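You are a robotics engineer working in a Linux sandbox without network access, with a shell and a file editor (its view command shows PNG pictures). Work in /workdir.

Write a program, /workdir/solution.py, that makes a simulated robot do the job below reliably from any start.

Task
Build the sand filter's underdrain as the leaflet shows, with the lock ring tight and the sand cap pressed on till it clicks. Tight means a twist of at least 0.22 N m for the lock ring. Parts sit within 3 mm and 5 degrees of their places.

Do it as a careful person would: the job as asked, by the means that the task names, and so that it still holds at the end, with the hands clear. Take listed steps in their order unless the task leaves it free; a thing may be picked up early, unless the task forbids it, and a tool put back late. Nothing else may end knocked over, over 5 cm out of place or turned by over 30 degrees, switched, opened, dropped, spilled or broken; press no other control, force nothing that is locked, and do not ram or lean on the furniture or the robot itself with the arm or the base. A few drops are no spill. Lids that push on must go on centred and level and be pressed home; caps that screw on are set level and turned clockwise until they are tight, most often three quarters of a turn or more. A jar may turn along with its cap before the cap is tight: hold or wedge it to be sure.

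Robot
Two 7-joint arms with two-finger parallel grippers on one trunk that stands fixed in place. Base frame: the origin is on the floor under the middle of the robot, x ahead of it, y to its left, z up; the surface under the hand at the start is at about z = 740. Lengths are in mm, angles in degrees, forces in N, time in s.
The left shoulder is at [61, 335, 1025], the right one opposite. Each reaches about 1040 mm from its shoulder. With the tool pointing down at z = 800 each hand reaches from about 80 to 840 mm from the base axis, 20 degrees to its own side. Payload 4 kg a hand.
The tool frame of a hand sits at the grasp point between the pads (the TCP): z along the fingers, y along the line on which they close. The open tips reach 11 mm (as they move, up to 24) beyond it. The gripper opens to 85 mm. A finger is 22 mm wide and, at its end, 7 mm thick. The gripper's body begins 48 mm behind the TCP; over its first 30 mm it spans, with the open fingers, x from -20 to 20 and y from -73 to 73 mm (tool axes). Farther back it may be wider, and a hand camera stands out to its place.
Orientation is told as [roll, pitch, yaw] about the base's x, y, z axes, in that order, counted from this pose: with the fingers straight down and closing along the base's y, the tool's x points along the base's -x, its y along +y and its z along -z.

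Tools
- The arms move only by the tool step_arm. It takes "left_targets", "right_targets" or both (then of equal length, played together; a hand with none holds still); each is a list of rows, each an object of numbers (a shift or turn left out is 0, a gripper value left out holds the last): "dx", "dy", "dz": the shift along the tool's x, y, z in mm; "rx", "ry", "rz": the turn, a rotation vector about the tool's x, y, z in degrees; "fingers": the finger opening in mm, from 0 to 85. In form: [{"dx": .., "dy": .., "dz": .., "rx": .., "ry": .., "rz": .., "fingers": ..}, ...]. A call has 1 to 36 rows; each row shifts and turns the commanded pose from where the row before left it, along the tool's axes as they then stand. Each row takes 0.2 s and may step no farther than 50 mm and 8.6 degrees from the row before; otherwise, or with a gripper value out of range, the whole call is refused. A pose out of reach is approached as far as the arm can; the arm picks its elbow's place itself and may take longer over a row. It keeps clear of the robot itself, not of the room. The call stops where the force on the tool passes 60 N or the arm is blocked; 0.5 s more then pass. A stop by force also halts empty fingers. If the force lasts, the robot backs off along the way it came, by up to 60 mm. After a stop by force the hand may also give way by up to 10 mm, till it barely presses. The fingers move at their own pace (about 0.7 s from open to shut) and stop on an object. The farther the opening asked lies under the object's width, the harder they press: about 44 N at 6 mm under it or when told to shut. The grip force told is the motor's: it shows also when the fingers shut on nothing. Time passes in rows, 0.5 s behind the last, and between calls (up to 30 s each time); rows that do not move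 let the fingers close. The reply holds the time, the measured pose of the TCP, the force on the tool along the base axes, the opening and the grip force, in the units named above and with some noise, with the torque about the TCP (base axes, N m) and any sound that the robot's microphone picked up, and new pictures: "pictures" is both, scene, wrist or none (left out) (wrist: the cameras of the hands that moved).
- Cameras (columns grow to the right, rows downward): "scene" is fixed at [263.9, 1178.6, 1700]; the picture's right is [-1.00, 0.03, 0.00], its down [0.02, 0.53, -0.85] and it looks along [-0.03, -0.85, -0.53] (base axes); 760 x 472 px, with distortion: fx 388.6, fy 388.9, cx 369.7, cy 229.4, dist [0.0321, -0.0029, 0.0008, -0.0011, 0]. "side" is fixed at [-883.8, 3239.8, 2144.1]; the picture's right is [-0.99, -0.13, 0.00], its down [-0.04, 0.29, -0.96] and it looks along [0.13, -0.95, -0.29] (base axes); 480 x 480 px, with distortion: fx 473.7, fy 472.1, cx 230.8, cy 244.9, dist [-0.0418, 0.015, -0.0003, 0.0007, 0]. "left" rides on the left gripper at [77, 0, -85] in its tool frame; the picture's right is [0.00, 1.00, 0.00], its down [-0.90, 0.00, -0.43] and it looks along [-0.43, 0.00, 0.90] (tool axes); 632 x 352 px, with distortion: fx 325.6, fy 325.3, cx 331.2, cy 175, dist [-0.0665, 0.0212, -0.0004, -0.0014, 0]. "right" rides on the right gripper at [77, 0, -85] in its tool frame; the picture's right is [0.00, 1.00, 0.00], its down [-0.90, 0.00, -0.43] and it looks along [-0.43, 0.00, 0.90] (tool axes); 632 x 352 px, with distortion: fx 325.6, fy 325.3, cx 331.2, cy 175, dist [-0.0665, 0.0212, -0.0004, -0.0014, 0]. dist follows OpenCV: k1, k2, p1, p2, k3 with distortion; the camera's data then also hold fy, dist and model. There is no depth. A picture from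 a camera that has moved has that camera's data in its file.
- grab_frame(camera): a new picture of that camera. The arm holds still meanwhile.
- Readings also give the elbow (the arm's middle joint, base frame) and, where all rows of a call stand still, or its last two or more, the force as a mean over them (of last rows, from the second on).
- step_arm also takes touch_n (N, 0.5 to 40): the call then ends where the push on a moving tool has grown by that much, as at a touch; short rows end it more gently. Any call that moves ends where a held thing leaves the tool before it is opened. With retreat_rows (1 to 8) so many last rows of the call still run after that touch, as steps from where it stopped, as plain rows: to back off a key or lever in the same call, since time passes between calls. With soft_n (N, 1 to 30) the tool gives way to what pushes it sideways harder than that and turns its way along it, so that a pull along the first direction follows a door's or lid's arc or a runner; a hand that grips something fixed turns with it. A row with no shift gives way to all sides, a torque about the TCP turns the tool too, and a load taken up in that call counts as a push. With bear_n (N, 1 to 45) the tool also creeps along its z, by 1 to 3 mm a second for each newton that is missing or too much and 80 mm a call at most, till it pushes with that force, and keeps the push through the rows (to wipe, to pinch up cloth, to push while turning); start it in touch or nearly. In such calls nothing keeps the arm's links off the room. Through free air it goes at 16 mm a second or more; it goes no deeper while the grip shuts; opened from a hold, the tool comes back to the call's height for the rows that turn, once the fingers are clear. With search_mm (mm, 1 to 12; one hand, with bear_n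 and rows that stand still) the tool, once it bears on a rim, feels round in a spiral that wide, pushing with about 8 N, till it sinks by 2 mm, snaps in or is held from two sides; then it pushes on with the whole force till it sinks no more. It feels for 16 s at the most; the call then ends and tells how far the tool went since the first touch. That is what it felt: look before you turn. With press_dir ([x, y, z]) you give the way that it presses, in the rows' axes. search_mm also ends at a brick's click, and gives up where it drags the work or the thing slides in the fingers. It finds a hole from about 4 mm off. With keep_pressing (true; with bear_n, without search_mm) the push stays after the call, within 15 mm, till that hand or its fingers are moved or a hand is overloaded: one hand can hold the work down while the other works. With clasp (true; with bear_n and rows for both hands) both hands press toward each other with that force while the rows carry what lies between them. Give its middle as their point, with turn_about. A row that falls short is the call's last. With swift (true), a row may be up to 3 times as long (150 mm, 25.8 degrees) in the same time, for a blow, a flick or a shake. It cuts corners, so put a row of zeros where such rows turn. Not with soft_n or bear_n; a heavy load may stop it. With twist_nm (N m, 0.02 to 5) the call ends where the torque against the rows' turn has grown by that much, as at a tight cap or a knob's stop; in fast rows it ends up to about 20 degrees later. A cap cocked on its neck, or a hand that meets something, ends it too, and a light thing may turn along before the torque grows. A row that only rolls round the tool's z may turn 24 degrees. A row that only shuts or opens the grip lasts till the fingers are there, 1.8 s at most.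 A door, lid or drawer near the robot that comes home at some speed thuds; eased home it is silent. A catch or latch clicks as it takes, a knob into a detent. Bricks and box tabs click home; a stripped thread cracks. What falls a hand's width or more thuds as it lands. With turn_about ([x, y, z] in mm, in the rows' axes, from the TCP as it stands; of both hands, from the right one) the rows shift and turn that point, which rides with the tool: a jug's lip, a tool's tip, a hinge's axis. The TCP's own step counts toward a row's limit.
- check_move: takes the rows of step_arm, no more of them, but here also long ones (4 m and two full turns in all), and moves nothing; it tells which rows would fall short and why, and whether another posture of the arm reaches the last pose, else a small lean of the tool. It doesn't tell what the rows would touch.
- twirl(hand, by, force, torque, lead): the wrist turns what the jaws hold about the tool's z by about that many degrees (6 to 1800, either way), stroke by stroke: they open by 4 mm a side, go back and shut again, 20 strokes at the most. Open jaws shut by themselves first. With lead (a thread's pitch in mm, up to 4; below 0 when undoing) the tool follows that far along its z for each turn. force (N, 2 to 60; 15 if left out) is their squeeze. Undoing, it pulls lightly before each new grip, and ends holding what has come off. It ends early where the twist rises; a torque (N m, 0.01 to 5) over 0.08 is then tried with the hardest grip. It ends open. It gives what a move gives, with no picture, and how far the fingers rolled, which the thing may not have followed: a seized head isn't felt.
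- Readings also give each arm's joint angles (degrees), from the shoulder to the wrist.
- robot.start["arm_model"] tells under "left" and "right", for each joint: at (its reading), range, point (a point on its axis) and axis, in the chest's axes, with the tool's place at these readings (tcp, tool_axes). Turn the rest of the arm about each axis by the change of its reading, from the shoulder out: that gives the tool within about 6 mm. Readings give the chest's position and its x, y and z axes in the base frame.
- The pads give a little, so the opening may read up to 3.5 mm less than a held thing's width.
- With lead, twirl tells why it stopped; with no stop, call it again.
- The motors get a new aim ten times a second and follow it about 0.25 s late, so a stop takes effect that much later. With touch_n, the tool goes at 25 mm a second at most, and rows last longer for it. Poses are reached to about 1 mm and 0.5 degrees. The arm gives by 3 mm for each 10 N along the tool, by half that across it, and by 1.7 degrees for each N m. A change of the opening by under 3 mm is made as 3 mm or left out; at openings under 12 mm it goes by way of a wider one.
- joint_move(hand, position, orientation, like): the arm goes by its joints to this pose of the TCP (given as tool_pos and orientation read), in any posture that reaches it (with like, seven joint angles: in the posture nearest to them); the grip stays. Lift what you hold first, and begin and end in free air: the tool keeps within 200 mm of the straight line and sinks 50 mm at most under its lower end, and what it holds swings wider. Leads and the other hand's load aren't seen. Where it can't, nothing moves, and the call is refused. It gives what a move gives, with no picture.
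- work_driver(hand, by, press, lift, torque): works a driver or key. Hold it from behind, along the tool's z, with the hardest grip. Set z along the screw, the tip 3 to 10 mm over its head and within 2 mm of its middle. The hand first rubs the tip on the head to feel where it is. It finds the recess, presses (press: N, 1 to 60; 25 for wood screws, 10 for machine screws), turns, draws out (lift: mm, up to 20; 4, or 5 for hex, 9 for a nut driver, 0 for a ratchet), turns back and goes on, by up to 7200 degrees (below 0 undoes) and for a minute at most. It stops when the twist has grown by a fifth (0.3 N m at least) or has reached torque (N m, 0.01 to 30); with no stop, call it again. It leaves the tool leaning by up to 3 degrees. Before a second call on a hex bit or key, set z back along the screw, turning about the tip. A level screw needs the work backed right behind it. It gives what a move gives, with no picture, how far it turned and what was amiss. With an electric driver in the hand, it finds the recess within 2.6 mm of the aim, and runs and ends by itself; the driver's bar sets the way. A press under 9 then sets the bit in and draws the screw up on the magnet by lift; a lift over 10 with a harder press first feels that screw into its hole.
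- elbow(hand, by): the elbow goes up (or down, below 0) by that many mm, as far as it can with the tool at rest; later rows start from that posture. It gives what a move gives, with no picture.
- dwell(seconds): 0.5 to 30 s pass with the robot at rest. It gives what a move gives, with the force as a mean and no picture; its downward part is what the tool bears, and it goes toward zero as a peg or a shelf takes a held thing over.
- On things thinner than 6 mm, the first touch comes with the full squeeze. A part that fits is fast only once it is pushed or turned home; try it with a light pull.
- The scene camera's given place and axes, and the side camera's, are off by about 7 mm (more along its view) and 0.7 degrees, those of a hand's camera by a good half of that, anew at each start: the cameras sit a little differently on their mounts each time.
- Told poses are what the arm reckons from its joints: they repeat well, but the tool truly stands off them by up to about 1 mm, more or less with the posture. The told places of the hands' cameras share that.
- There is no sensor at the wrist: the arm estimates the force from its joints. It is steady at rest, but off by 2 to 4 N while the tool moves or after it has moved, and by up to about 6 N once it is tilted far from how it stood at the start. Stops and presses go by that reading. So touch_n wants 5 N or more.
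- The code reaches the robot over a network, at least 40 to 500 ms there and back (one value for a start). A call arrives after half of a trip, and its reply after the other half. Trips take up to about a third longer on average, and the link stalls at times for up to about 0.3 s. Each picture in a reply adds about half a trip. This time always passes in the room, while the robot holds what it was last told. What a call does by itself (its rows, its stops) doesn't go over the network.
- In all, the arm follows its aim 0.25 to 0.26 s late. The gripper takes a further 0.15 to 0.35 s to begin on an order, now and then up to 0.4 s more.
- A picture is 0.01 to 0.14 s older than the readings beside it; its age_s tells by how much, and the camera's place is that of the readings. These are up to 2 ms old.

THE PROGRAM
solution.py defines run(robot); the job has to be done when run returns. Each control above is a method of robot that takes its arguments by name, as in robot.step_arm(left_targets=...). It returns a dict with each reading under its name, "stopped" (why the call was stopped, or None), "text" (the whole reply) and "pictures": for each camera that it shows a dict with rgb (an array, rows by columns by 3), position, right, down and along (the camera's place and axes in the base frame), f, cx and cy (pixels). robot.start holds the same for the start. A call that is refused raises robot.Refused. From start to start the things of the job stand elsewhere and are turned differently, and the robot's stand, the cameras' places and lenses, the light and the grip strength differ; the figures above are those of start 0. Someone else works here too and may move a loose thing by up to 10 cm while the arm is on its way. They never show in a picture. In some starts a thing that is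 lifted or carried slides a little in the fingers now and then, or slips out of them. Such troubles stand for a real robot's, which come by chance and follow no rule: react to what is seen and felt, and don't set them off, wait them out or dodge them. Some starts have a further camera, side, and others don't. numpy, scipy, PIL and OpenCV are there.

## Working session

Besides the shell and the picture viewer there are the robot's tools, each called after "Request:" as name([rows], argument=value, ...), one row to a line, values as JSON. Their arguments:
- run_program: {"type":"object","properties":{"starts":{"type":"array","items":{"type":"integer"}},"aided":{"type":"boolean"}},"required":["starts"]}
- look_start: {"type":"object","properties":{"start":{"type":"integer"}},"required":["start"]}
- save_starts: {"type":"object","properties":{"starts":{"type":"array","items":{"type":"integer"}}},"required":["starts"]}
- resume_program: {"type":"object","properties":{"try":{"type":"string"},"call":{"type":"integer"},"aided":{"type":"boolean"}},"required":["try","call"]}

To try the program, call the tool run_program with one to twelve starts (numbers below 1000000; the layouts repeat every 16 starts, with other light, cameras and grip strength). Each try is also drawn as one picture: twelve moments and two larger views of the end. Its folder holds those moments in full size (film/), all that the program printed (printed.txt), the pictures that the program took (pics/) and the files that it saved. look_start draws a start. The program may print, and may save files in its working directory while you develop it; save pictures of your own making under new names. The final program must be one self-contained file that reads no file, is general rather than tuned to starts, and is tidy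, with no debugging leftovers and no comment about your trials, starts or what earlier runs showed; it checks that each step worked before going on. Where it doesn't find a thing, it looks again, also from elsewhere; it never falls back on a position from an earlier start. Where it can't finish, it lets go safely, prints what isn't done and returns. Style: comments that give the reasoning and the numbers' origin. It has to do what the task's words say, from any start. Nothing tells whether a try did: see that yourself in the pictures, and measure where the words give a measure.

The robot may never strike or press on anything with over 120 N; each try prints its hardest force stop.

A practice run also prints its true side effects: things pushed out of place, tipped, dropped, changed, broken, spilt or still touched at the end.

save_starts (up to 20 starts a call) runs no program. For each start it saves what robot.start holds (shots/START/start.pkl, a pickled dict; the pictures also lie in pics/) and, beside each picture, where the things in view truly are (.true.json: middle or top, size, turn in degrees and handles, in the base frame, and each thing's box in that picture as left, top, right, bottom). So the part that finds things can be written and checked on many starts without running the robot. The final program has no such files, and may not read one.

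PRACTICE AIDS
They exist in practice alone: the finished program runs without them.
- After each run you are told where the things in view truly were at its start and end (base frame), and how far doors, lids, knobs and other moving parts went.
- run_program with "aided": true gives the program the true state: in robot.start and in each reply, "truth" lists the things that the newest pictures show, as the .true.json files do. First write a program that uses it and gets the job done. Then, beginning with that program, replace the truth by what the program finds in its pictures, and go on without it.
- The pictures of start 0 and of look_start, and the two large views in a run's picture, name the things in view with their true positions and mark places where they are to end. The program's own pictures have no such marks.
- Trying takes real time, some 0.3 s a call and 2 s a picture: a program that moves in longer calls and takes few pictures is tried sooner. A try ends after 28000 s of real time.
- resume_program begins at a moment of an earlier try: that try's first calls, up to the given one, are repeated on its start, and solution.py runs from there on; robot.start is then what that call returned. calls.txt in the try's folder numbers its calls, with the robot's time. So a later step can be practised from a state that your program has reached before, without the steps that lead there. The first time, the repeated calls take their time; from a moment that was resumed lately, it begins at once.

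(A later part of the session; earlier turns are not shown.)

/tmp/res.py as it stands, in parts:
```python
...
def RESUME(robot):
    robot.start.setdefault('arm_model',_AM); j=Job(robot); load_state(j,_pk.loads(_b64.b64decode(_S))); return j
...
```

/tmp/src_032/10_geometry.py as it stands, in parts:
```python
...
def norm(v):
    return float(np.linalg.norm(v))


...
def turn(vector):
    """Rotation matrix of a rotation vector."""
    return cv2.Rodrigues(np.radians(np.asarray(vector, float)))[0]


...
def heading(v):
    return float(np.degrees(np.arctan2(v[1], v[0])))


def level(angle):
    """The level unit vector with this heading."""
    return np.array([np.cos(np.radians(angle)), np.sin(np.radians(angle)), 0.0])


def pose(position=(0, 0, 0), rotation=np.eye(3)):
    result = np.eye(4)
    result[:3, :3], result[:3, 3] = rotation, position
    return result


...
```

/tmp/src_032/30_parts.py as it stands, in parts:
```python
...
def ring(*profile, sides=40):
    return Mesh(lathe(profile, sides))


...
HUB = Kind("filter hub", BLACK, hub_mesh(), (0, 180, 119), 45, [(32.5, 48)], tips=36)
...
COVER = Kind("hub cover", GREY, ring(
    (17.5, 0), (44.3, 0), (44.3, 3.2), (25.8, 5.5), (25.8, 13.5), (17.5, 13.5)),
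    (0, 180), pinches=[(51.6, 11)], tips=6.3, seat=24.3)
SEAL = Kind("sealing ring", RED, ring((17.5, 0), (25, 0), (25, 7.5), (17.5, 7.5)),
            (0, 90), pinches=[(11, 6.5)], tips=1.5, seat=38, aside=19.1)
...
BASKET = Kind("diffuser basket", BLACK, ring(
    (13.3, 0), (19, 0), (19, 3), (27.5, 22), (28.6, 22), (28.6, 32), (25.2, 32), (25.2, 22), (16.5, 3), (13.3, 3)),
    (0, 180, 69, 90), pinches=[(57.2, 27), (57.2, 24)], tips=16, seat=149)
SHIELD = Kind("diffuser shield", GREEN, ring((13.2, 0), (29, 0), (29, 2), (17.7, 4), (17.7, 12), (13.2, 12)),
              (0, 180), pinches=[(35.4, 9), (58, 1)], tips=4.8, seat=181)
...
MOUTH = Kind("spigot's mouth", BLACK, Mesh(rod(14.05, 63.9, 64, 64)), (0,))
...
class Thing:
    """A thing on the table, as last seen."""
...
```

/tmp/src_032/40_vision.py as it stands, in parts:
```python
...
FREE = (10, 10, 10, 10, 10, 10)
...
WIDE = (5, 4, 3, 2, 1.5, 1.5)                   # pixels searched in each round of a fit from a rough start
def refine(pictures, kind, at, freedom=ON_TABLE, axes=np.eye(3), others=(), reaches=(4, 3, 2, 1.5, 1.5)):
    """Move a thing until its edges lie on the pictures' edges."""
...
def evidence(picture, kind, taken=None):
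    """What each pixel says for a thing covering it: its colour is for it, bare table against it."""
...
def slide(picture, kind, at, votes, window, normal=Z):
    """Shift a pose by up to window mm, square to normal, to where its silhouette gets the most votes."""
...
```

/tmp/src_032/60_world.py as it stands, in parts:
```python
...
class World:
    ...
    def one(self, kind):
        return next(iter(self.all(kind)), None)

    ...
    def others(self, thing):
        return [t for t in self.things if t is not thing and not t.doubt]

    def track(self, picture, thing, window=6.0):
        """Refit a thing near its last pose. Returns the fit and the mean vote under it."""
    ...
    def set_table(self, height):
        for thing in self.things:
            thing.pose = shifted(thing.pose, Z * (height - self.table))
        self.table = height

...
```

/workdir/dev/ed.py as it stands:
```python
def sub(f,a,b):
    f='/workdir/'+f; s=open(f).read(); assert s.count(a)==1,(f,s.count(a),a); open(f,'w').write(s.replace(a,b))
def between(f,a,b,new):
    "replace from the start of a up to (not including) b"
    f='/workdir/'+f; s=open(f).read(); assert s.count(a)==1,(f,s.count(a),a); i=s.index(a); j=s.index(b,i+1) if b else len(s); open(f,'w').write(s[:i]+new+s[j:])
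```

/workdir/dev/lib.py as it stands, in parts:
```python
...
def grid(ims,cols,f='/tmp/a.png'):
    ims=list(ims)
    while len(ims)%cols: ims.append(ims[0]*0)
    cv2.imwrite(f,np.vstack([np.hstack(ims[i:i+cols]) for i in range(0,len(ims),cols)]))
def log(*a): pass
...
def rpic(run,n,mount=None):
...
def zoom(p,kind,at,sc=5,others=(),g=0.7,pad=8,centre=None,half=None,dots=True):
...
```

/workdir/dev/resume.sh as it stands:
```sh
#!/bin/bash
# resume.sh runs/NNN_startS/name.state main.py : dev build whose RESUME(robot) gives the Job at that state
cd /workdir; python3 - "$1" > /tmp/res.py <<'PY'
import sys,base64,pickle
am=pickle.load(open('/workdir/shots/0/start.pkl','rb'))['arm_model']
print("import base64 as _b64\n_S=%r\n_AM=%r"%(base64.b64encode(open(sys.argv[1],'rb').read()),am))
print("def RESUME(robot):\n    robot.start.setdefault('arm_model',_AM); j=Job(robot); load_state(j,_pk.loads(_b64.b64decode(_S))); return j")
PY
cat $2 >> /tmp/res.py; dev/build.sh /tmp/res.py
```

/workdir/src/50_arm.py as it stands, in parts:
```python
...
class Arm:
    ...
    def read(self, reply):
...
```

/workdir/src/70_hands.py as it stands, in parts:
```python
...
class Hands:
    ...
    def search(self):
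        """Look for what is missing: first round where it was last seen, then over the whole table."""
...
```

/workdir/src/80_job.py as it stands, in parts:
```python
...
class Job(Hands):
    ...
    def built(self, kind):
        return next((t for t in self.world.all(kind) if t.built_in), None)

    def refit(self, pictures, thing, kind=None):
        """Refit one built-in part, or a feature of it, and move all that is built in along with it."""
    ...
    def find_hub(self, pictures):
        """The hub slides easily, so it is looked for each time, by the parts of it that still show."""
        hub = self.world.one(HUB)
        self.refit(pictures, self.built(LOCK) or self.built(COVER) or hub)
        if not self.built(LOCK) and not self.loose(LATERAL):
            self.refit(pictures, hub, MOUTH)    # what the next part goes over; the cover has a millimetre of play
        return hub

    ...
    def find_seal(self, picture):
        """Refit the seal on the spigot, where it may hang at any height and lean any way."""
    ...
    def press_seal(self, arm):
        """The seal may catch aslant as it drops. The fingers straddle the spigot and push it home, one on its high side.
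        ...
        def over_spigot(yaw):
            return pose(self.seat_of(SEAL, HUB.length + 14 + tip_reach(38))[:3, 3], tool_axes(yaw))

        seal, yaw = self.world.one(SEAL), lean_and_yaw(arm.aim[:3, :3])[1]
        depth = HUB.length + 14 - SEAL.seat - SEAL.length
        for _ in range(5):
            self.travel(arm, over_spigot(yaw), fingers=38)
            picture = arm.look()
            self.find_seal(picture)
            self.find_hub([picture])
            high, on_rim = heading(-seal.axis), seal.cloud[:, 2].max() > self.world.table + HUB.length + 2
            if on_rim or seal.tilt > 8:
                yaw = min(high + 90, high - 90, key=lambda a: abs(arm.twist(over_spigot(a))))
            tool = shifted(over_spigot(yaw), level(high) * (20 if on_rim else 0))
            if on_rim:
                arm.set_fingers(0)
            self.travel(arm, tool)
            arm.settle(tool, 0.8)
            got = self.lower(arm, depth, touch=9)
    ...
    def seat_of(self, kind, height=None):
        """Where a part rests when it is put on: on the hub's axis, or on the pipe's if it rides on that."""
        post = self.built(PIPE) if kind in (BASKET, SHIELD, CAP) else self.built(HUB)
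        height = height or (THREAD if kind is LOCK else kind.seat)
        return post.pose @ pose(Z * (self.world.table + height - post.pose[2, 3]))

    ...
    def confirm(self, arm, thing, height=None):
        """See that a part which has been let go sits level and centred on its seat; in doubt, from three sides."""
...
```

```bash
cd /workdir && export OMP_NUM_THREADS=1 OPENBLAS_NUM_THREADS=1 && python3 - <<'E'
import sys; sys.path.insert(0,'dev')
from ed import *
sub('src/30_parts.py',"(13.3, 0), (19, 0), (19, 3), (27.5, 22), (28.6, 22), (28.6, 32), (25.2, 32), (25.2, 22), (16.5, 3), (13.3, 3)),","(13.1, 0), (19, 0), (19, 3), (27.5, 22), (28.8, 22), (28.8, 32), (25.8, 32), (25.8, 22), (16.5, 3), (13.1, 3)),")
E
cat > /tmp/sh.py <<'E'
exec(open('dev/lib.py').read())
cases=[]
for f in sorted(glob.glob('runs/03[0-4]*/log.txt')):
    L=open(f).read().split('\n')
    for i,l in enumerate(L):
        if 'PICK diffuser shield' in l:
            m=[re.search(r'pic (\d+)',x) for x in L[i+1:i+6]]; m=[x for x in m if x]
            if m: cases.append((f.split('/')[1],int(m[0].group(1))))
P=[rpic(*c) for c in cases]
def mk(h,R,t,u,r,H): return ring((h, 0), (R, 0), (R, t), (r, u), (r, H), (h, H))
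base=[13.2,29,2,4,17.7,12]
def ev(b):
    SHIELD.mesh=mk(*b); s=[]
    for p,w in P:
        fit,v=w.track(p,w.one(SHIELD))
        if v>0.4: s.append(fit.support)
    s=np.sort(s); print(np.round(b,1),len(s),'mean %.3f'%s.mean(),s[:5])
ev(base)
for i,d in ((0,.3),(1,.3),(2,.7),(4,.3)):
    for sg in (-1,1):
        b=list(base); b[i]+=sg*d; ev(b)
E
python3 /tmp/sh.py
```

```text
[13.2 29.   2.   4.  17.7 12. ] 36 mean 0.844 [0.68 0.69 0.72 0.73 0.74]
[12.9 29.   2.   4.  17.7 12. ] 36 mean 0.826 [0.66 0.68 0.7  0.71 0.72]
[13.5 29.   2.   4.  17.7 12. ] 36 mean 0.843 [0.69 0.7  0.72 0.72 0.73]
[13.2 28.7  2.   4.  17.7 12. ] 36 mean 0.690 [0.59 0.62 0.63 0.63 0.63]
[13.2 29.3  2.   4.  17.7 12. ] 36 mean 0.918 [0.84 0.85 0.85 0.86 0.88]
[13.2 29.   1.3  4.  17.7 12. ] 36 mean 0.741 [0.62 0.64 0.66 0.68 0.68]
[13.2 29.   2.7  4.  17.7 12. ] 36 mean 0.901 [0.78 0.79 0.8  0.82 0.83]
[13.2 29.   2.   4.  17.4 12. ] 36 mean 0.855 [0.7  0.71 0.72 0.72 0.74]
[13.2 29.   2.   4.  18.  12. ] 36 mean 0.792 [0.62 0.66 0.66 0.68 0.69]
```

```bash
cd /workdir && export OMP_NUM_THREADS=1 OPENBLAS_NUM_THREADS=1 && sed -i '/^ev(base)/,$d' /tmp/sh.py && cat >> /tmp/sh.py <<'E'
for b in ([13.3,29.2,2.3,4,17.6,12],[13.3,29.3,2.3,4,17.6,12],[13.3,29.3,2,4,17.6,12],[13.3,29.2,2.7,4,17.6,12],[13.3,29.1,3,4,17.6,12],[13.3,29.4,2,4,17.6,12]): ev(b)
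E
python3 /tmp/sh.py; grep -h -A3 "lowered.*seat 181" runs/034*/log.txt | grep seated | head -20 | cut -c1-90
```

```text
[13.3 29.2  2.3  4.  17.6 12. ] 36 mean 0.918 [0.85 0.85 0.85 0.85 0.86]
[13.3 29.3  2.3  4.  17.6 12. ] 36 mean 0.920 [0.85 0.86 0.86 0.88 0.89]
[13.3 29.3  2.   4.  17.6 12. ] 36 mean 0.919 [0.84 0.85 0.86 0.87 0.88]
[13.3 29.2  2.7  4.  17.6 12. ] 36 mean 0.920 [0.85 0.85 0.86 0.88 0.88]
[13.3 29.1  3.   4.  17.6 12. ] 36 mean 0.919 [0.83 0.85 0.86 0.87 0.87]
[13.3 29.4  2.   4.  17.6 12. ] 36 mean 0.918 [0.86 0.86 0.87 0.87 0.88]
[641]    seated 0.82 0.85 [-0.04 -0.66 -0.76] 1.39
[648]    seated 0.8 0.84 [0.82 0.72 1.29] 0.99
[731]    seated 0.72 0.85 [-0.72 -0.11  0.05] 0.85
[784]    seated 0.76 0.85 [ 0.11 -0.59  0.79] 0.59
[629]    seated 0.84 0.75 [-1.01 -0.78 -0.82] 1.77
[658]    seated 0.81 0.75 [-0.66 -1.02 -0.95] 1.84
[738]    seated 0.81 0.83 [ 0.14 -0.43 -1.78] 2.79
[770]    seated 0.89 0.84 [-0.3  -0.99  0.3 ] 1.83
[626]    seated 0.85 0.84 [-0.16 -0.39 -0.68] 1.23
[878]    seated 0.81 0.87 [-0.49  0.19  1.09] 1.08
[906]    seated 0.85 0.83 [-0.52 -0.07 -0.31] 1.08
```

```bash
cd /workdir && export OMP_NUM_THREADS=1 OPENBLAS_NUM_THREADS=1 && python3 - <<'E'
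import sys; sys.path.insert(0,'dev')
from ed import *
sub('src/30_parts.py',"ring((13.2, 0), (29, 0), (29, 2), (17.7, 4), (17.7, 12), (13.2, 12))","ring((13.3, 0), (29.2, 0), (29.2, 2.4), (17.6, 4), (17.6, 12), (13.3, 12))")
E
cat > dev/m_s2.py <<'E'
def run(robot):
    import traceback
    j=RESUME(robot)
    try:
        w=j.world; hub=w.one(HUB); seal=w.one(SEAL)
        for a in j.arms: a.aim=a.tool
        arm=min(j.arms,key=lambda a:norm(a.tool[:3,3]-hub.middle)); j.working=arm; w.set_table(arm.table)
        seal.pose=j.seat_of(SEAL)
        j.press_seal(arm); j.confirm(arm,seal)
    except Exception: print(traceback.format_exc()[-900:])
    for l in open('log.txt'):
        if 'seal' in l and 'TRUE' not in l or 'seated' in l or 'refit' in l: print(l[:130].rstrip())
E
dev/resume.sh runs/034_start114/s17.state dev/m_s2.py
```

```text
2342 solution.py
```

Request:
resume_program(try="034_start114", call=295)

```text
start 114: the program ran to its end; ended at 493 s after 2 calls; force stops 0; side effects: none; picture: runs/036_start114/film.png
truly, at the start (base frame, mm): filter hub middle [398.0, -19.0, 772.0], turned -73.0 degrees; slotted lateral middle [654.0, 84.0, 754.0], turned -84.0 degrees; slotted lateral middle [598.0, 242.0, 754.0], turned 12.0 degrees; slotted lateral middle [759.0, 241.0, 754.0], turned 175.0 degrees; slotted lateral middle [385.0, 352.0, 754.0], turned -120.0 degrees; slotted lateral middle [484.0, 207.0, 754.0], turned 112.0 degrees; slotted lateral middle [521.0, 47.0, 754.0], turned -38.0 degrees; slotted lateral middle [559.0, 391.0, 754.0], turned -13.0 degrees; hub cover middle [383.0, -241.0, 747.0], turned 144.0 degrees; sealing ring middle [413.0, -351.0, 744.0], turned -166.0 degrees; standpipe middle [493.0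, -429.0, 827.0], turned 51.0 degrees; diffuser basket middle [524.0, -324.0, 756.0], turned 33.0 degrees; diffuser shield middle [594.0, -90.0, 746.0], turned -23.0 degrees; lock ring middle [370.0, -129.0, 748.0], turned 91.0 degrees; sand cap middle [558.0, -463.0, 751.0], turned -127.0 degrees; pipe holder middle [630.0, -385.0, 753.0], turned -90.0 degrees
truly, at the end (base frame, mm): filter hub middle [461.0, 31.0, 772.0], turned -59.0 degrees; slotted lateral middle [420.0, 104.0, 754.0], turned 119.0 degrees; slotted lateral middle [442.0, -51.0, 754.0], turned -103.0 degrees; slotted lateral middle [535.0, 74.0, 754.0], turned 30.0 degrees; slotted lateral middle [380.0, 52.0, 754.0], turned 166.0 degrees; slotted lateral middle [389.0, -12.0, 754.0], turned -149.0 degrees; slotted lateral middle [483.0, 112.0, 754.0], turned 75.0 degrees; slotted lateral middle [543.0, 9.0, 754.0], turned -16.0 degrees; slotted lateral middle [505.0, -42.0, 754.0], turned -60.0 degrees; hub cover middle [461.0, 31.0, 771.0], turned 102.0 degrees; sealing ring middle [462.0, 32.0, 800.0], turned -124.0 degrees; standpipe middle [493.0, -429.0, 827.0], turned 51.0 degrees; diffuser basket middle [524.0, -324.0, 756.0], turned 33.0 degrees; diffuser shield middle [594.0, -90.0, 746.0], turned -23.0 degrees; lock ring middle [370.0, -129.0, 748.0], turned 91.0 degrees; leaflet middle [847.0, -67.0, 873.0], turned -83.0 degrees
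Traceback (most recent call last):
  File "solution.py", line 2339, in run
    j.press_seal(arm); j.confirm(arm,seal)
    ~~~~~~~~~~~~^^^^^
  File "solution.py", line 1895, in press_seal
    self.find_hub([picture])
    ~~~~~~~~~~~~~^^^^^^^^^^^
  File "solution.py", line 1724, in find_hub
    self.refit(pictures, self.built(LOCK) or self.built(COVER) or hub)
    ~~~~~~~~~~^^^^^^^^^^^^^^^^^^^^^^^^^^^^^^^^^^^^^^^^^^^^^^^^^^^^^^^^
  File "solution.py", line 1714, in refit
    raise Setback("the %s isn't where it was" % kind.name)
<run_path>.Setback: the hub cover isn't where it was

[493]    find seal 0.92 0.7 [-0.44  1.78 59.45] 20.09
[493]    refit hub cover 0.39 0.39 [463.02  34.23 764.09] moved [0.67 3.32 0.  ] -0.0
```

```bash
cd /workdir && export OMP_NUM_THREADS=1 OPENBLAS_NUM_THREADS=1 && for k in "hub cover" "filter hub" "lock ring" "spigot's mouth"; do echo $k; grep -h "refit $k" runs/03[0-4]*/log.txt | sed "s/.*refit $k //" | awk '{print $1"/"$2}' | sort -n | awk '{a[NR]=$1} END{for(i=1;i<=12;i++) printf "%s ",a[i]; print "... median",a[int(NR/2)],"n",NR}'; done
python3 - <<'E'
exec(open('dev/lib.py').read())
ims=[]
for run,n in (('034_start114',85),('034_start114',86)):
    p,w=rpic(run,n); t=w.one(COVER)
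    f=refine([p],COVER,t.pose,others=w.others(t),reaches=(5,3,2,1.5,1.5)); print(f.support,f.share)
    ims.append(zoom(p,COVER,f.pose,3,others=w.others(t),half=130))
grid(ims,2)
E
```

```text
hub cover
0.43/0.42 0.56/0.63 0.59/0.48 0.6/0.49 0.63/0.55 0.64/0.59 0.66/0.77 0.66/0.82 0.67/0.49 0.69/0.47 0.7/0.46 0.7/0.48 ... median 0.86/0.49 n 91
filter hub
0.59/0.32 0.6/0.48 0.6/0.5 0.61/0.39 0.62/0.39 0.62/0.56 0.62/0.58 0.63/0.35 0.63/0.39 0.63/0.47 0.64/0.46 0.65/0.42 ... median 0.81/0.44 n 263
lock ring
0.63/0.82 0.69/0.82 0.73/0.82 0.74/0.82 0.74/0.82 0.77/0.82 0.78/0.83 0.79/0.81 0.82/0.84 0.85/0.82 0.85/0.82 0.86/0.8 ... median 0.95/0.72 n 109
spigot's mouth
0.25/1.0 0.67/1.0 0.8/1.0 0.82/1.0 0.83/1.0 0.85/1.0 0.88/1.0 0.88/1.0 0.9/1.0 0.92/1.0 0.92/1.0 0.92/1.0 ... median 1.0/1.0 n 121
0.6527739962193578 0.7678100263852242
0.6697136527180302 0.49079754601226994
```

View /tmp/a.png

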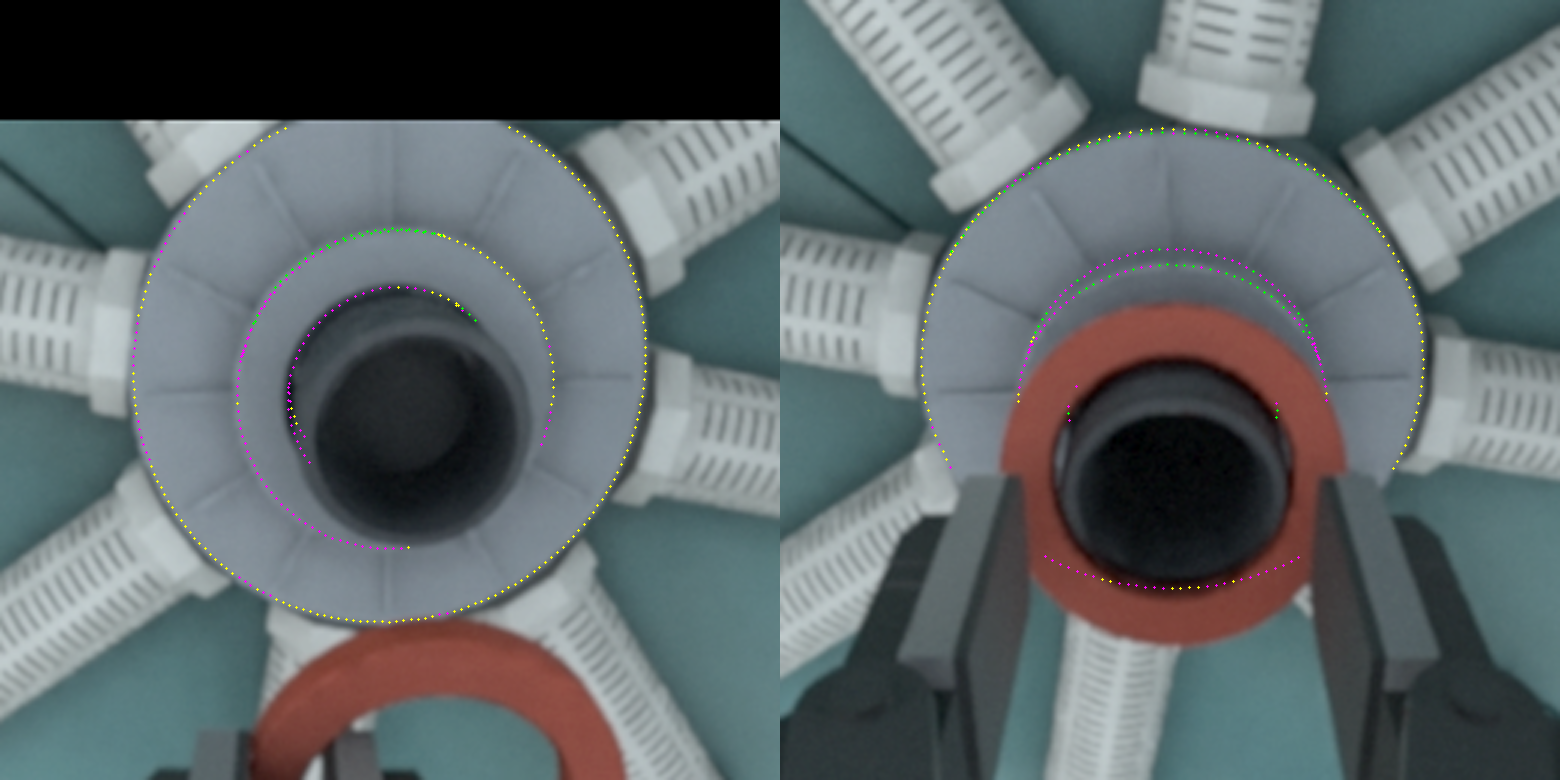

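```bash
cd /workdir && export OMP_NUM_THREADS=1 OPENBLAS_NUM_THREADS=1 && python3 - <<'E'
import sys; sys.path.insert(0,'dev')
from ed import *
sub('src/80_job.py',"""            self.find_seal(picture)
            self.find_hub([picture])
""","""            self.find_seal(picture)
            self.refit([picture], self.built(HUB), MOUTH)
""")
E
dev/resume.sh runs/034_start114/s17.state dev/m_s2.py
```

```text
2342 solution.py
```

Request:
resume_program(try="034_start114", call=295)

```text
start 114: the program ran to its end; ended at 512 s after 18 calls; force stops 0; side effects: none; picture: runs/037_start114/film.png
truly, at the start (base frame, mm): filter hub middle [398.0, -19.0, 772.0], turned -73.0 degrees; slotted lateral middle [654.0, 84.0, 754.0], turned -84.0 degrees; slotted lateral middle [598.0, 242.0, 754.0], turned 12.0 degrees; slotted lateral middle [759.0, 241.0, 754.0], turned 175.0 degrees; slotted lateral middle [385.0, 352.0, 754.0], turned -120.0 degrees; slotted lateral middle [484.0, 207.0, 754.0], turned 112.0 degrees; slotted lateral middle [521.0, 47.0, 754.0], turned -38.0 degrees; slotted lateral middle [559.0, 391.0, 754.0], turned -13.0 degrees; hub cover middle [383.0, -241.0, 747.0], turned 144.0 degrees; sealing ring middle [413.0, -351.0, 744.0], turned -166.0 degrees; standpipe middle [493.0, -429.0, 827.0], turned 51.0 degrees; diffuser basket middle [524.0, -324.0, 756.0], turned 33.0 degrees; diffuser shield middle [594.0, -90.0, 746.0], turned -23.0 degrees; lock ring middle [370.0, -129.0, 748.0], turned 91.0 degrees; sand cap middle [558.0, -463.0, 751.0], turned -127.0 degrees; pipe holder middle [630.0, -385.0, 753.0], turned -90.0 degrees
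truly, at the end (base frame, mm): filter hub middle [462.0, 32.0, 772.0], turned -59.0 degrees; slotted lateral middle [420.0, 104.0, 754.0], turned 119.0 degrees; slotted lateral middle [442.0, -51.0, 754.0], turned -104.0 degrees; slotted lateral middle [535.0, 74.0, 754.0], turned 30.0 degrees; slotted lateral middle [380.0, 52.0, 754.0], turned 166.0 degrees; slotted lateral middle [389.0, -12.0, 754.0], turned -149.0 degrees; slotted lateral middle [483.0, 113.0, 754.0], turned 75.0 degrees; slotted lateral middle [543.0, 9.0, 754.0], turned -16.0 degrees; slotted lateral middle [505.0, -42.0, 754.0], turned -60.0 degrees; hub cover middle [462.0, 32.0, 771.0], turned 102.0 degrees; sealing ring middle [463.0, 33.0, 800.0], turned -123.0 degrees; standpipe middle [493.0, -429.0, 827.0], turned 51.0 degrees; diffuser basket middle [524.0, -324.0, 756.0], turned 33.0 degrees; lock ring middle [370.0, -129.0, 748.0], turned 91.0 degrees; leaflet middle [847.0, -67.0, 873.0], turned -83.0 degrees
Traceback (most recent call last):
  File "solution.py", line 2339, in run
    j.press_seal(arm); j.confirm(arm,seal)
    ~~~~~~~~~~~~^^^^^
  File "solution.py", line 1894, in press_seal
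    self.find_seal(picture)
    ~~~~~~~~~~~~~~^^^^^^^^^
  File "solution.py", line 1879, in find_seal
    raise Setback("the sealing ring isn't on the spigot")
<run_path>.Setback: the sealing ring isn't on the spigot

[493]    find seal 0.96 0.67 [-0.14  1.12 59.47] 19.95
[493]    refit spigot's mouth 0.88 1.0 [460.99  30.63 739.79] moved [-1.36 -0.27  0.  ] -0.0
[500]    pressed seal 4.7 of 32.5 [ 0.8 -1.1  0. ] on rim True
[504]    find seal 0.95 0.7 [ 0.83  2.33 58.74] 20.27
[504]    refit spigot's mouth 0.87 0.83 [460.95  31.71 739.79] moved [-0.04  1.08  0.  ] -0.0
[509]    pressed seal 5.9 of 32.5 [ 2.8 -1.4  1.1] on rim True
[512]    find seal 0.56 0.7 [ 1.56  1.17 59.69] 16.73
```

```bash
cd /workdir && export OMP_NUM_THREADS=1 OPENBLAS_NUM_THREADS=1 && ls runs/037_start114/*.pkl && cat > /tmp/fs.py <<'E'
exec(open('dev/lib.py').read())
cases=[('037_start114',int(f[-7:-4])) for f in sorted(glob.glob('runs/037_start114/p*.pkl'))]
for f in sorted(glob.glob('runs/03[0-4]*/log.txt')):
    L=open(f).read().split('\n'); last=None
    for l in L:
        m=re.search(r'pic (\d+)',l)
        if m: last=int(m.group(1))
        if 'pressed seal' in l: cases.append((f.split('/')[1],last,l.split()[3]))
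ims=[]
for c in cases:
    p,w=rpic(*c[:2]); hub=w.one(HUB); t0=time.time()
    starts=[(up,0,0) for up in (38,44,50,56,64)]+[(up,tilt,a) for up,tilt in ((44,10),(52,10),(56,20)) for a in range(0,360,45)]
    fits=[refine([p],SEAL,hub.pose@pose(Z*up,turn(level(a)*tilt)),FREE,others=[hub],reaches=WIDE) for up,tilt,a in starts]
    i=int(np.argmax([f.support for f in fits])); f=fits[i]; s=Thing(SEAL,f.pose)
    print(c,starts[i],'%.2f %.2f'%(f.support,f.share),s.middle-hub.pose[:3,3],'tilt %.1f high %.0f'%(s.tilt,heading(-s.axis)),'n good',sum(x.support>f.support-.05 for x in fits),'%.1fs'%(time.time()-t0))
    if c[0][:3]=='037': ims.append(zoom(p,SEAL,f.pose,3,others=[hub],half=90))
grid(ims,3)
E
python3 /tmp/fs.py
```

```text
runs/037_start114/p083.pkl
runs/037_start114/p084.pkl
runs/037_start114/p085.pkl
('037_start114', 83) (52, 10, 90) 0.95 0.67 [-0.14  1.1  59.43] tilt 19.9 high -137 n good 4 0.4s
('037_start114', 84) (56, 20, 90) 0.96 0.70 [ 0.85  2.32 58.79] tilt 20.7 high -137 n good 1 0.4s
('037_start114', 85) (56, 20, 90) 0.94 0.71 [ 1.73  1.92 58.96] tilt 21.2 high -137 n good 1 0.4s
('030_start10', 78, '30.8') (44, 0, 0) 0.93 0.61 [ 0.3  -1.38 41.84] tilt 2.1 high -85 n good 2 0.4s
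('030_start11', 77, '30.2') (38, 0, 0) 0.93 0.63 [ 1.48 -0.77 41.79] tilt 0.1 high 4 n good 1 0.4s
('030_start8', 75, '10.7') (52, 10, 90) 0.87 0.67 [ 1.1  -0.93 56.23] tilt 17.6 high -149 n good 5 0.4s
('030_start8', 76, '27.6') (52, 10, 90) 0.95 0.70 [ 1.4   0.88 55.78] tilt 14.2 high -139 n good 2 0.4s
('030_start9', 84, '29.9') (38, 0, 0) 0.94 0.64 [ 0.83 -0.28 43.27] tilt 1.3 high 32 n good 2 0.4s
('031_start12', 68, '9.8') (56, 20, 90) 0.95 0.64 [-0.01  0.58 58.36] tilt 18.1 high -155 n good 4 0.4s
('031_start12', 69, '30.4') (52, 10, 90) 0.94 0.70 [ 1.87  0.55 58.22] tilt 17.0 high -145 n good 2 0.4s
('031_start13', 72, '30.0') (38, 0, 0) 0.85 0.62 [ 2.25 -0.66 42.4 ] tilt 5.1 high 61 n good 1 0.3s
('031_start14', 74, '30.7') (38, 0, 0) 0.94 0.62 [ 1.67 -0.77 41.63] tilt 2.1 high -122 n good 1 0.4s
('031_start15', 82, '29.6') (38, 0, 0) 0.91 0.65 [ 0.59 -0.5  42.38] tilt 0.8 high 173 n good 1 0.4s
('032_start100', 87, '29.9') (38, 0, 0) 0.92 0.61 [-0.27 -1.62 41.12] tilt 1.2 high 170 n good 1 0.4s
('032_start101', 94, '29.8') (38, 0, 0) 0.89 0.63 [ 0.45 -0.88 40.84] tilt 1.3 high -61 n good 1 0.4s
('032_start102', 98, '29.6') (38, 0, 0) 0.92 0.63 [-0.33 -0.06 42.34] tilt 1.0 high -145 n good 2 0.4s
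('032_start103', 71, '29.9') (38, 0, 0) 0.95 0.64 [ 0.62 -0.35 41.81] tilt 1.5 high 175 n good 1 0.4s
('032_start96', 99, '29.4') (44, 10, 90) 0.48 0.72 [ 2.12  0.7  48.75] tilt 13.3 high -167 n good 1 0.4s
('032_start97', 83, '29.7') (38, 0, 0) 0.93 0.59 [-1.47 -0.78 40.25] tilt 1.9 high -171 n good 2 0.4s
('032_start99', 76, '29.5') (44, 10, 90) 0.66 0.73 [ 2.2   0.51 50.06] tilt 11.6 high 179 n good 2 0.4s
('033_start98', 77, '29.9') (38, 0, 0) 0.89 0.58 [ 1.16 -2.25 41.06] tilt 1.9 high 132 n good 1 0.4s
('034_start104', 70, '29.7') (38, 0, 0) 0.92 0.63 [-0.29  0.3  41.09] tilt 1.4 high -148 n good 1 0.4s
('034_start105', 73, '29.5') (38, 0, 0) 0.90 0.64 [-0.46  0.85 42.15] tilt 0.3 high -140 n good 1 0.4s
('034_start106', 80, '30.1') (38, 0, 0) 0.97 0.65 [-0.74 -0.5  41.32] tilt 0.5 high -89 n good 1 0.4s
('034_start107', 77, '30.0') (38, 0, 0) 0.97 0.64 [-0.47  0.59 42.02] tilt 0.2 high 152 n good 1 0.4s
('034_start108', 70, '29.8') (38, 0, 0) 0.91 0.64 [ 0.83 -0.42 41.46] tilt 1.1 high -156 n good 1 0.4s
('034_start109', 72, '30.0') (38, 0, 0) 0.93 0.64 [-0.82  0.55 40.75] tilt 1.9 high -130 n good 1 0.4s
('034_start110', 88, '28.5') (38, 0, 0) 0.94 0.62 [ 1.28 -0.69 40.84] tilt 0.5 high -170 n good 1 0.4s
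('034_start111', 81, '8.2') (52, 10, 135) 0.92 0.70 [ 0.91  1.06 59.28] tilt 19.6 high -159 n good 2 0.4s
('034_start111', 82, '28.9') (56, 20, 135) 0.96 0.71 [ 1.18  1.17 59.28] tilt 20.5 high -142 n good 1 0.4s
('034_start112', 76, '31.3') (38, 0, 0) 0.98 0.64 [ 0.41 -0.7  41.55] tilt 0.3 high 30 n good 1 0.4s
('034_start113', 87, '29.8') (38, 0, 0) 0.73 0.60 [ 1.61 -1.45 42.94] tilt 4.5 high 53 n good 1 0.4s
('034_start114', 86, '8.3') (56, 20, 90) 0.94 0.66 [ 0.73  0.55 59.27] tilt 20.7 high -142 n good 4 0.4s
('034_start114', 87, '5.4') (56, 20, 90) 0.97 0.69 [ 0.92  1.39 59.32] tilt 19.8 high -136 n good 2 0.4s
('034_start115', 98, '30.5') (38, 0, 0) 0.80 0.62 [ 2.15 -0.26 42.64] tilt 6.6 high 59 n good 1 0.4s
```

View /tmp/a.png

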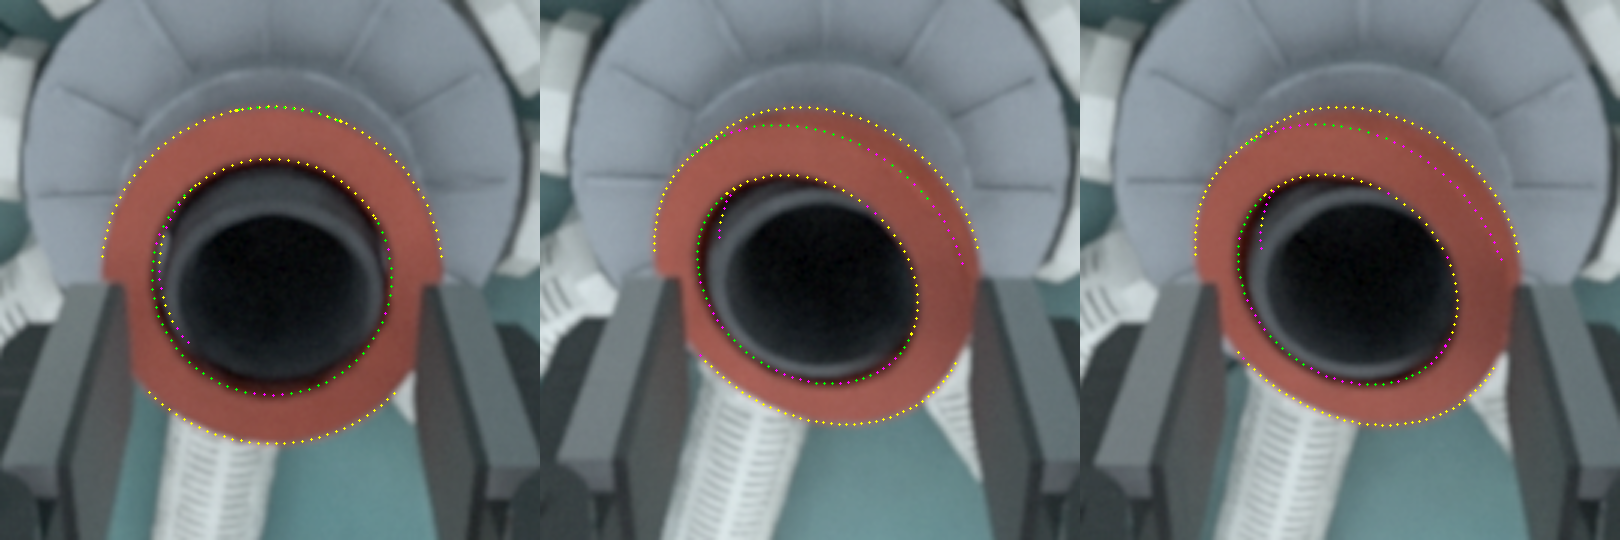

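```bash
cd /workdir && export OMP_NUM_THREADS=1 OPENBLAS_NUM_THREADS=1 && python3 - <<'E'
s=open('/tmp/fs.py').read()
s=s.replace("fits=[refine([p],SEAL,hub.pose@pose(Z*up,turn(level(a)*tilt)),FREE,others=[hub],reaches=WIDE) for up,tilt,a in starts]","votes=evidence(p,SEAL); fits=[refine([p],SEAL,slide(p,SEAL,hub.pose@pose(Z*up,turn(level(a)*tilt)),votes,5)[1],FREE,others=[hub],reaches=WIDE) for up,tilt,a in starts]")
s=s.replace("if c[0][:3]=='037'","if c[0] in ('032_start96','032_start99','034_start113')")
open('/tmp/fs2.py','w').write(s)
E
python3 /tmp/fs2.py
```

```text
('037_start114', 83) (56, 20, 135) 0.92 0.69 [-0.14  1.1  59.43] tilt 20.3 high -134 n good 4 0.4s
('037_start114', 84) (52, 10, 135) 0.96 0.69 [ 0.82  2.48 58.68] tilt 19.7 high -137 n good 2 0.4s
('037_start114', 85) (44, 10, 90) 0.94 0.71 [ 1.67  2.04 58.7 ] tilt 20.6 high -137 n good 2 0.4s
('030_start10', 78, '30.8') (44, 10, 0) 0.94 0.61 [ 0.24 -1.23 41.83] tilt 1.1 high -82 n good 4 0.4s
('030_start11', 77, '30.2') (44, 10, 0) 0.90 0.62 [ 1.68 -0.62 42.18] tilt 0.9 high 95 n good 3 0.4s
('030_start8', 75, '10.7') (56, 0, 0) 0.86 0.67 [ 1.85 -0.32 59.94] tilt 5.5 high -147 n good 6 0.4s
('030_start8', 76, '27.6') (52, 10, 90) 0.94 0.70 [ 1.41  0.9  55.78] tilt 14.2 high -139 n good 5 0.4s
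('030_start9', 84, '29.9') (44, 10, 315) 0.94 0.64 [ 0.98 -0.19 43.53] tilt 2.1 high 35 n good 3 0.4s
('031_start12', 68, '9.8') (56, 20, 90) 0.95 0.64 [-0.03  0.58 58.33] tilt 18.1 high -156 n good 3 0.4s
('031_start12', 69, '30.4') (56, 20, 90) 0.93 0.70 [ 1.92  0.57 58.23] tilt 17.7 high -145 n good 2 0.4s
('031_start13', 72, '30.0') (44, 10, 0) 0.93 0.58 [ 1.63 -2.26 41.74] tilt 0.8 high 143 n good 5 0.4s
('031_start14', 74, '30.7') (44, 10, 0) 0.96 0.62 [ 1.77 -0.65 41.87] tilt 1.5 high -142 n good 6 0.4s
('031_start15', 82, '29.6') (44, 10, 315) 0.91 0.65 [ 0.95 -0.36 42.92] tilt 0.6 high 76 n good 5 0.4s
('032_start100', 87, '29.9') (44, 10, 0) 0.95 0.62 [-0.23 -1.64 41.31] tilt 2.1 high 126 n good 3 0.4s
('032_start101', 94, '29.8') (44, 10, 315) 0.87 0.62 [ 0.47 -0.68 41.33] tilt 1.8 high -20 n good 3 0.4s
('032_start102', 98, '29.6') (38, 0, 0) 0.94 0.64 [-0.39 -0.12 42.27] tilt 1.1 high -134 n good 4 0.4s
('032_start103', 71, '29.9') (38, 0, 0) 0.95 0.64 [ 0.62 -0.35 41.81] tilt 1.5 high 173 n good 6 0.4s
('032_start96', 99, '29.4') (44, 10, 0) 0.90 0.57 [ 3.84 -1.57 42.54] tilt 2.0 high -157 n good 3 0.4s
('032_start97', 83, '29.7') (44, 10, 270) 0.97 0.56 [-1.51 -0.66 40.68] tilt 2.7 high -85 n good 3 0.4s
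('032_start99', 76, '29.5') (44, 10, 0) 0.94 0.60 [ 2.15 -1.66 42.53] tilt 1.1 high 120 n good 6 0.4s
('033_start98', 77, '29.9') (44, 10, 315) 0.95 0.59 [ 1.7  -2.04 42.67] tilt 0.6 high 144 n good 8 0.4s
('034_start104', 70, '29.7') (44, 10, 270) 0.93 0.64 [-0.02  0.48 41.51] tilt 0.6 high -176 n good 9 0.5s
('034_start105', 73, '29.5') (44, 10, 270) 0.93 0.64 [-0.4   0.94 42.29] tilt 0.8 high -35 n good 4 0.5s
('034_start106', 80, '30.1') (44, 10, 0) 0.97 0.65 [-0.78 -0.39 41.44] tilt 0.2 high -136 n good 8 0.5s
('034_start107', 77, '30.0') (44, 10, 225) 0.97 0.64 [-0.41  0.65 42.17] tilt 0.2 high 19 n good 9 0.5s
('034_start108', 70, '29.8') (44, 10, 225) 0.96 0.64 [ 1.13 -0.26 42.  ] tilt 0.6 high -93 n good 4 0.4s
('034_start109', 72, '30.0') (44, 10, 270) 0.94 0.64 [-0.8   0.61 40.97] tilt 2.2 high -90 n good 6 0.5s
('034_start110', 88, '28.5') (44, 10, 0) 0.95 0.63 [ 1.73 -0.34 41.66] tilt 1.2 high 70 n good 4 0.4s
('034_start111', 81, '8.2') (56, 20, 135) 0.93 0.70 [ 0.87  1.07 59.25] tilt 20.0 high -159 n good 1 0.4s
('034_start111', 82, '28.9') (52, 10, 135) 0.98 0.72 [ 1.15  1.26 59.24] tilt 20.0 high -142 n good 2 0.4s
('034_start112', 76, '31.3') (44, 10, 225) 0.97 0.64 [ 0.53 -0.66 41.72] tilt 0.8 high 0 n good 8 0.4s
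('034_start113', 87, '29.8') (44, 10, 45) 0.93 0.59 [ 1.36 -2.27 43.18] tilt 1.3 high 87 n good 7 0.4s
('034_start114', 86, '8.3') (44, 10, 90) 0.95 0.68 [ 0.75  0.56 59.33] tilt 19.9 high -142 n good 2 0.4s
('034_start114', 87, '5.4') (44, 10, 135) 0.97 0.69 [ 1.06  1.25 58.9 ] tilt 19.5 high -134 n good 5 0.4s
('034_start115', 98, '30.5') (44, 10, 270) 0.92 0.58 [ 1.06 -2.62 41.12] tilt 0.9 high -176 n good 6 0.4s
```

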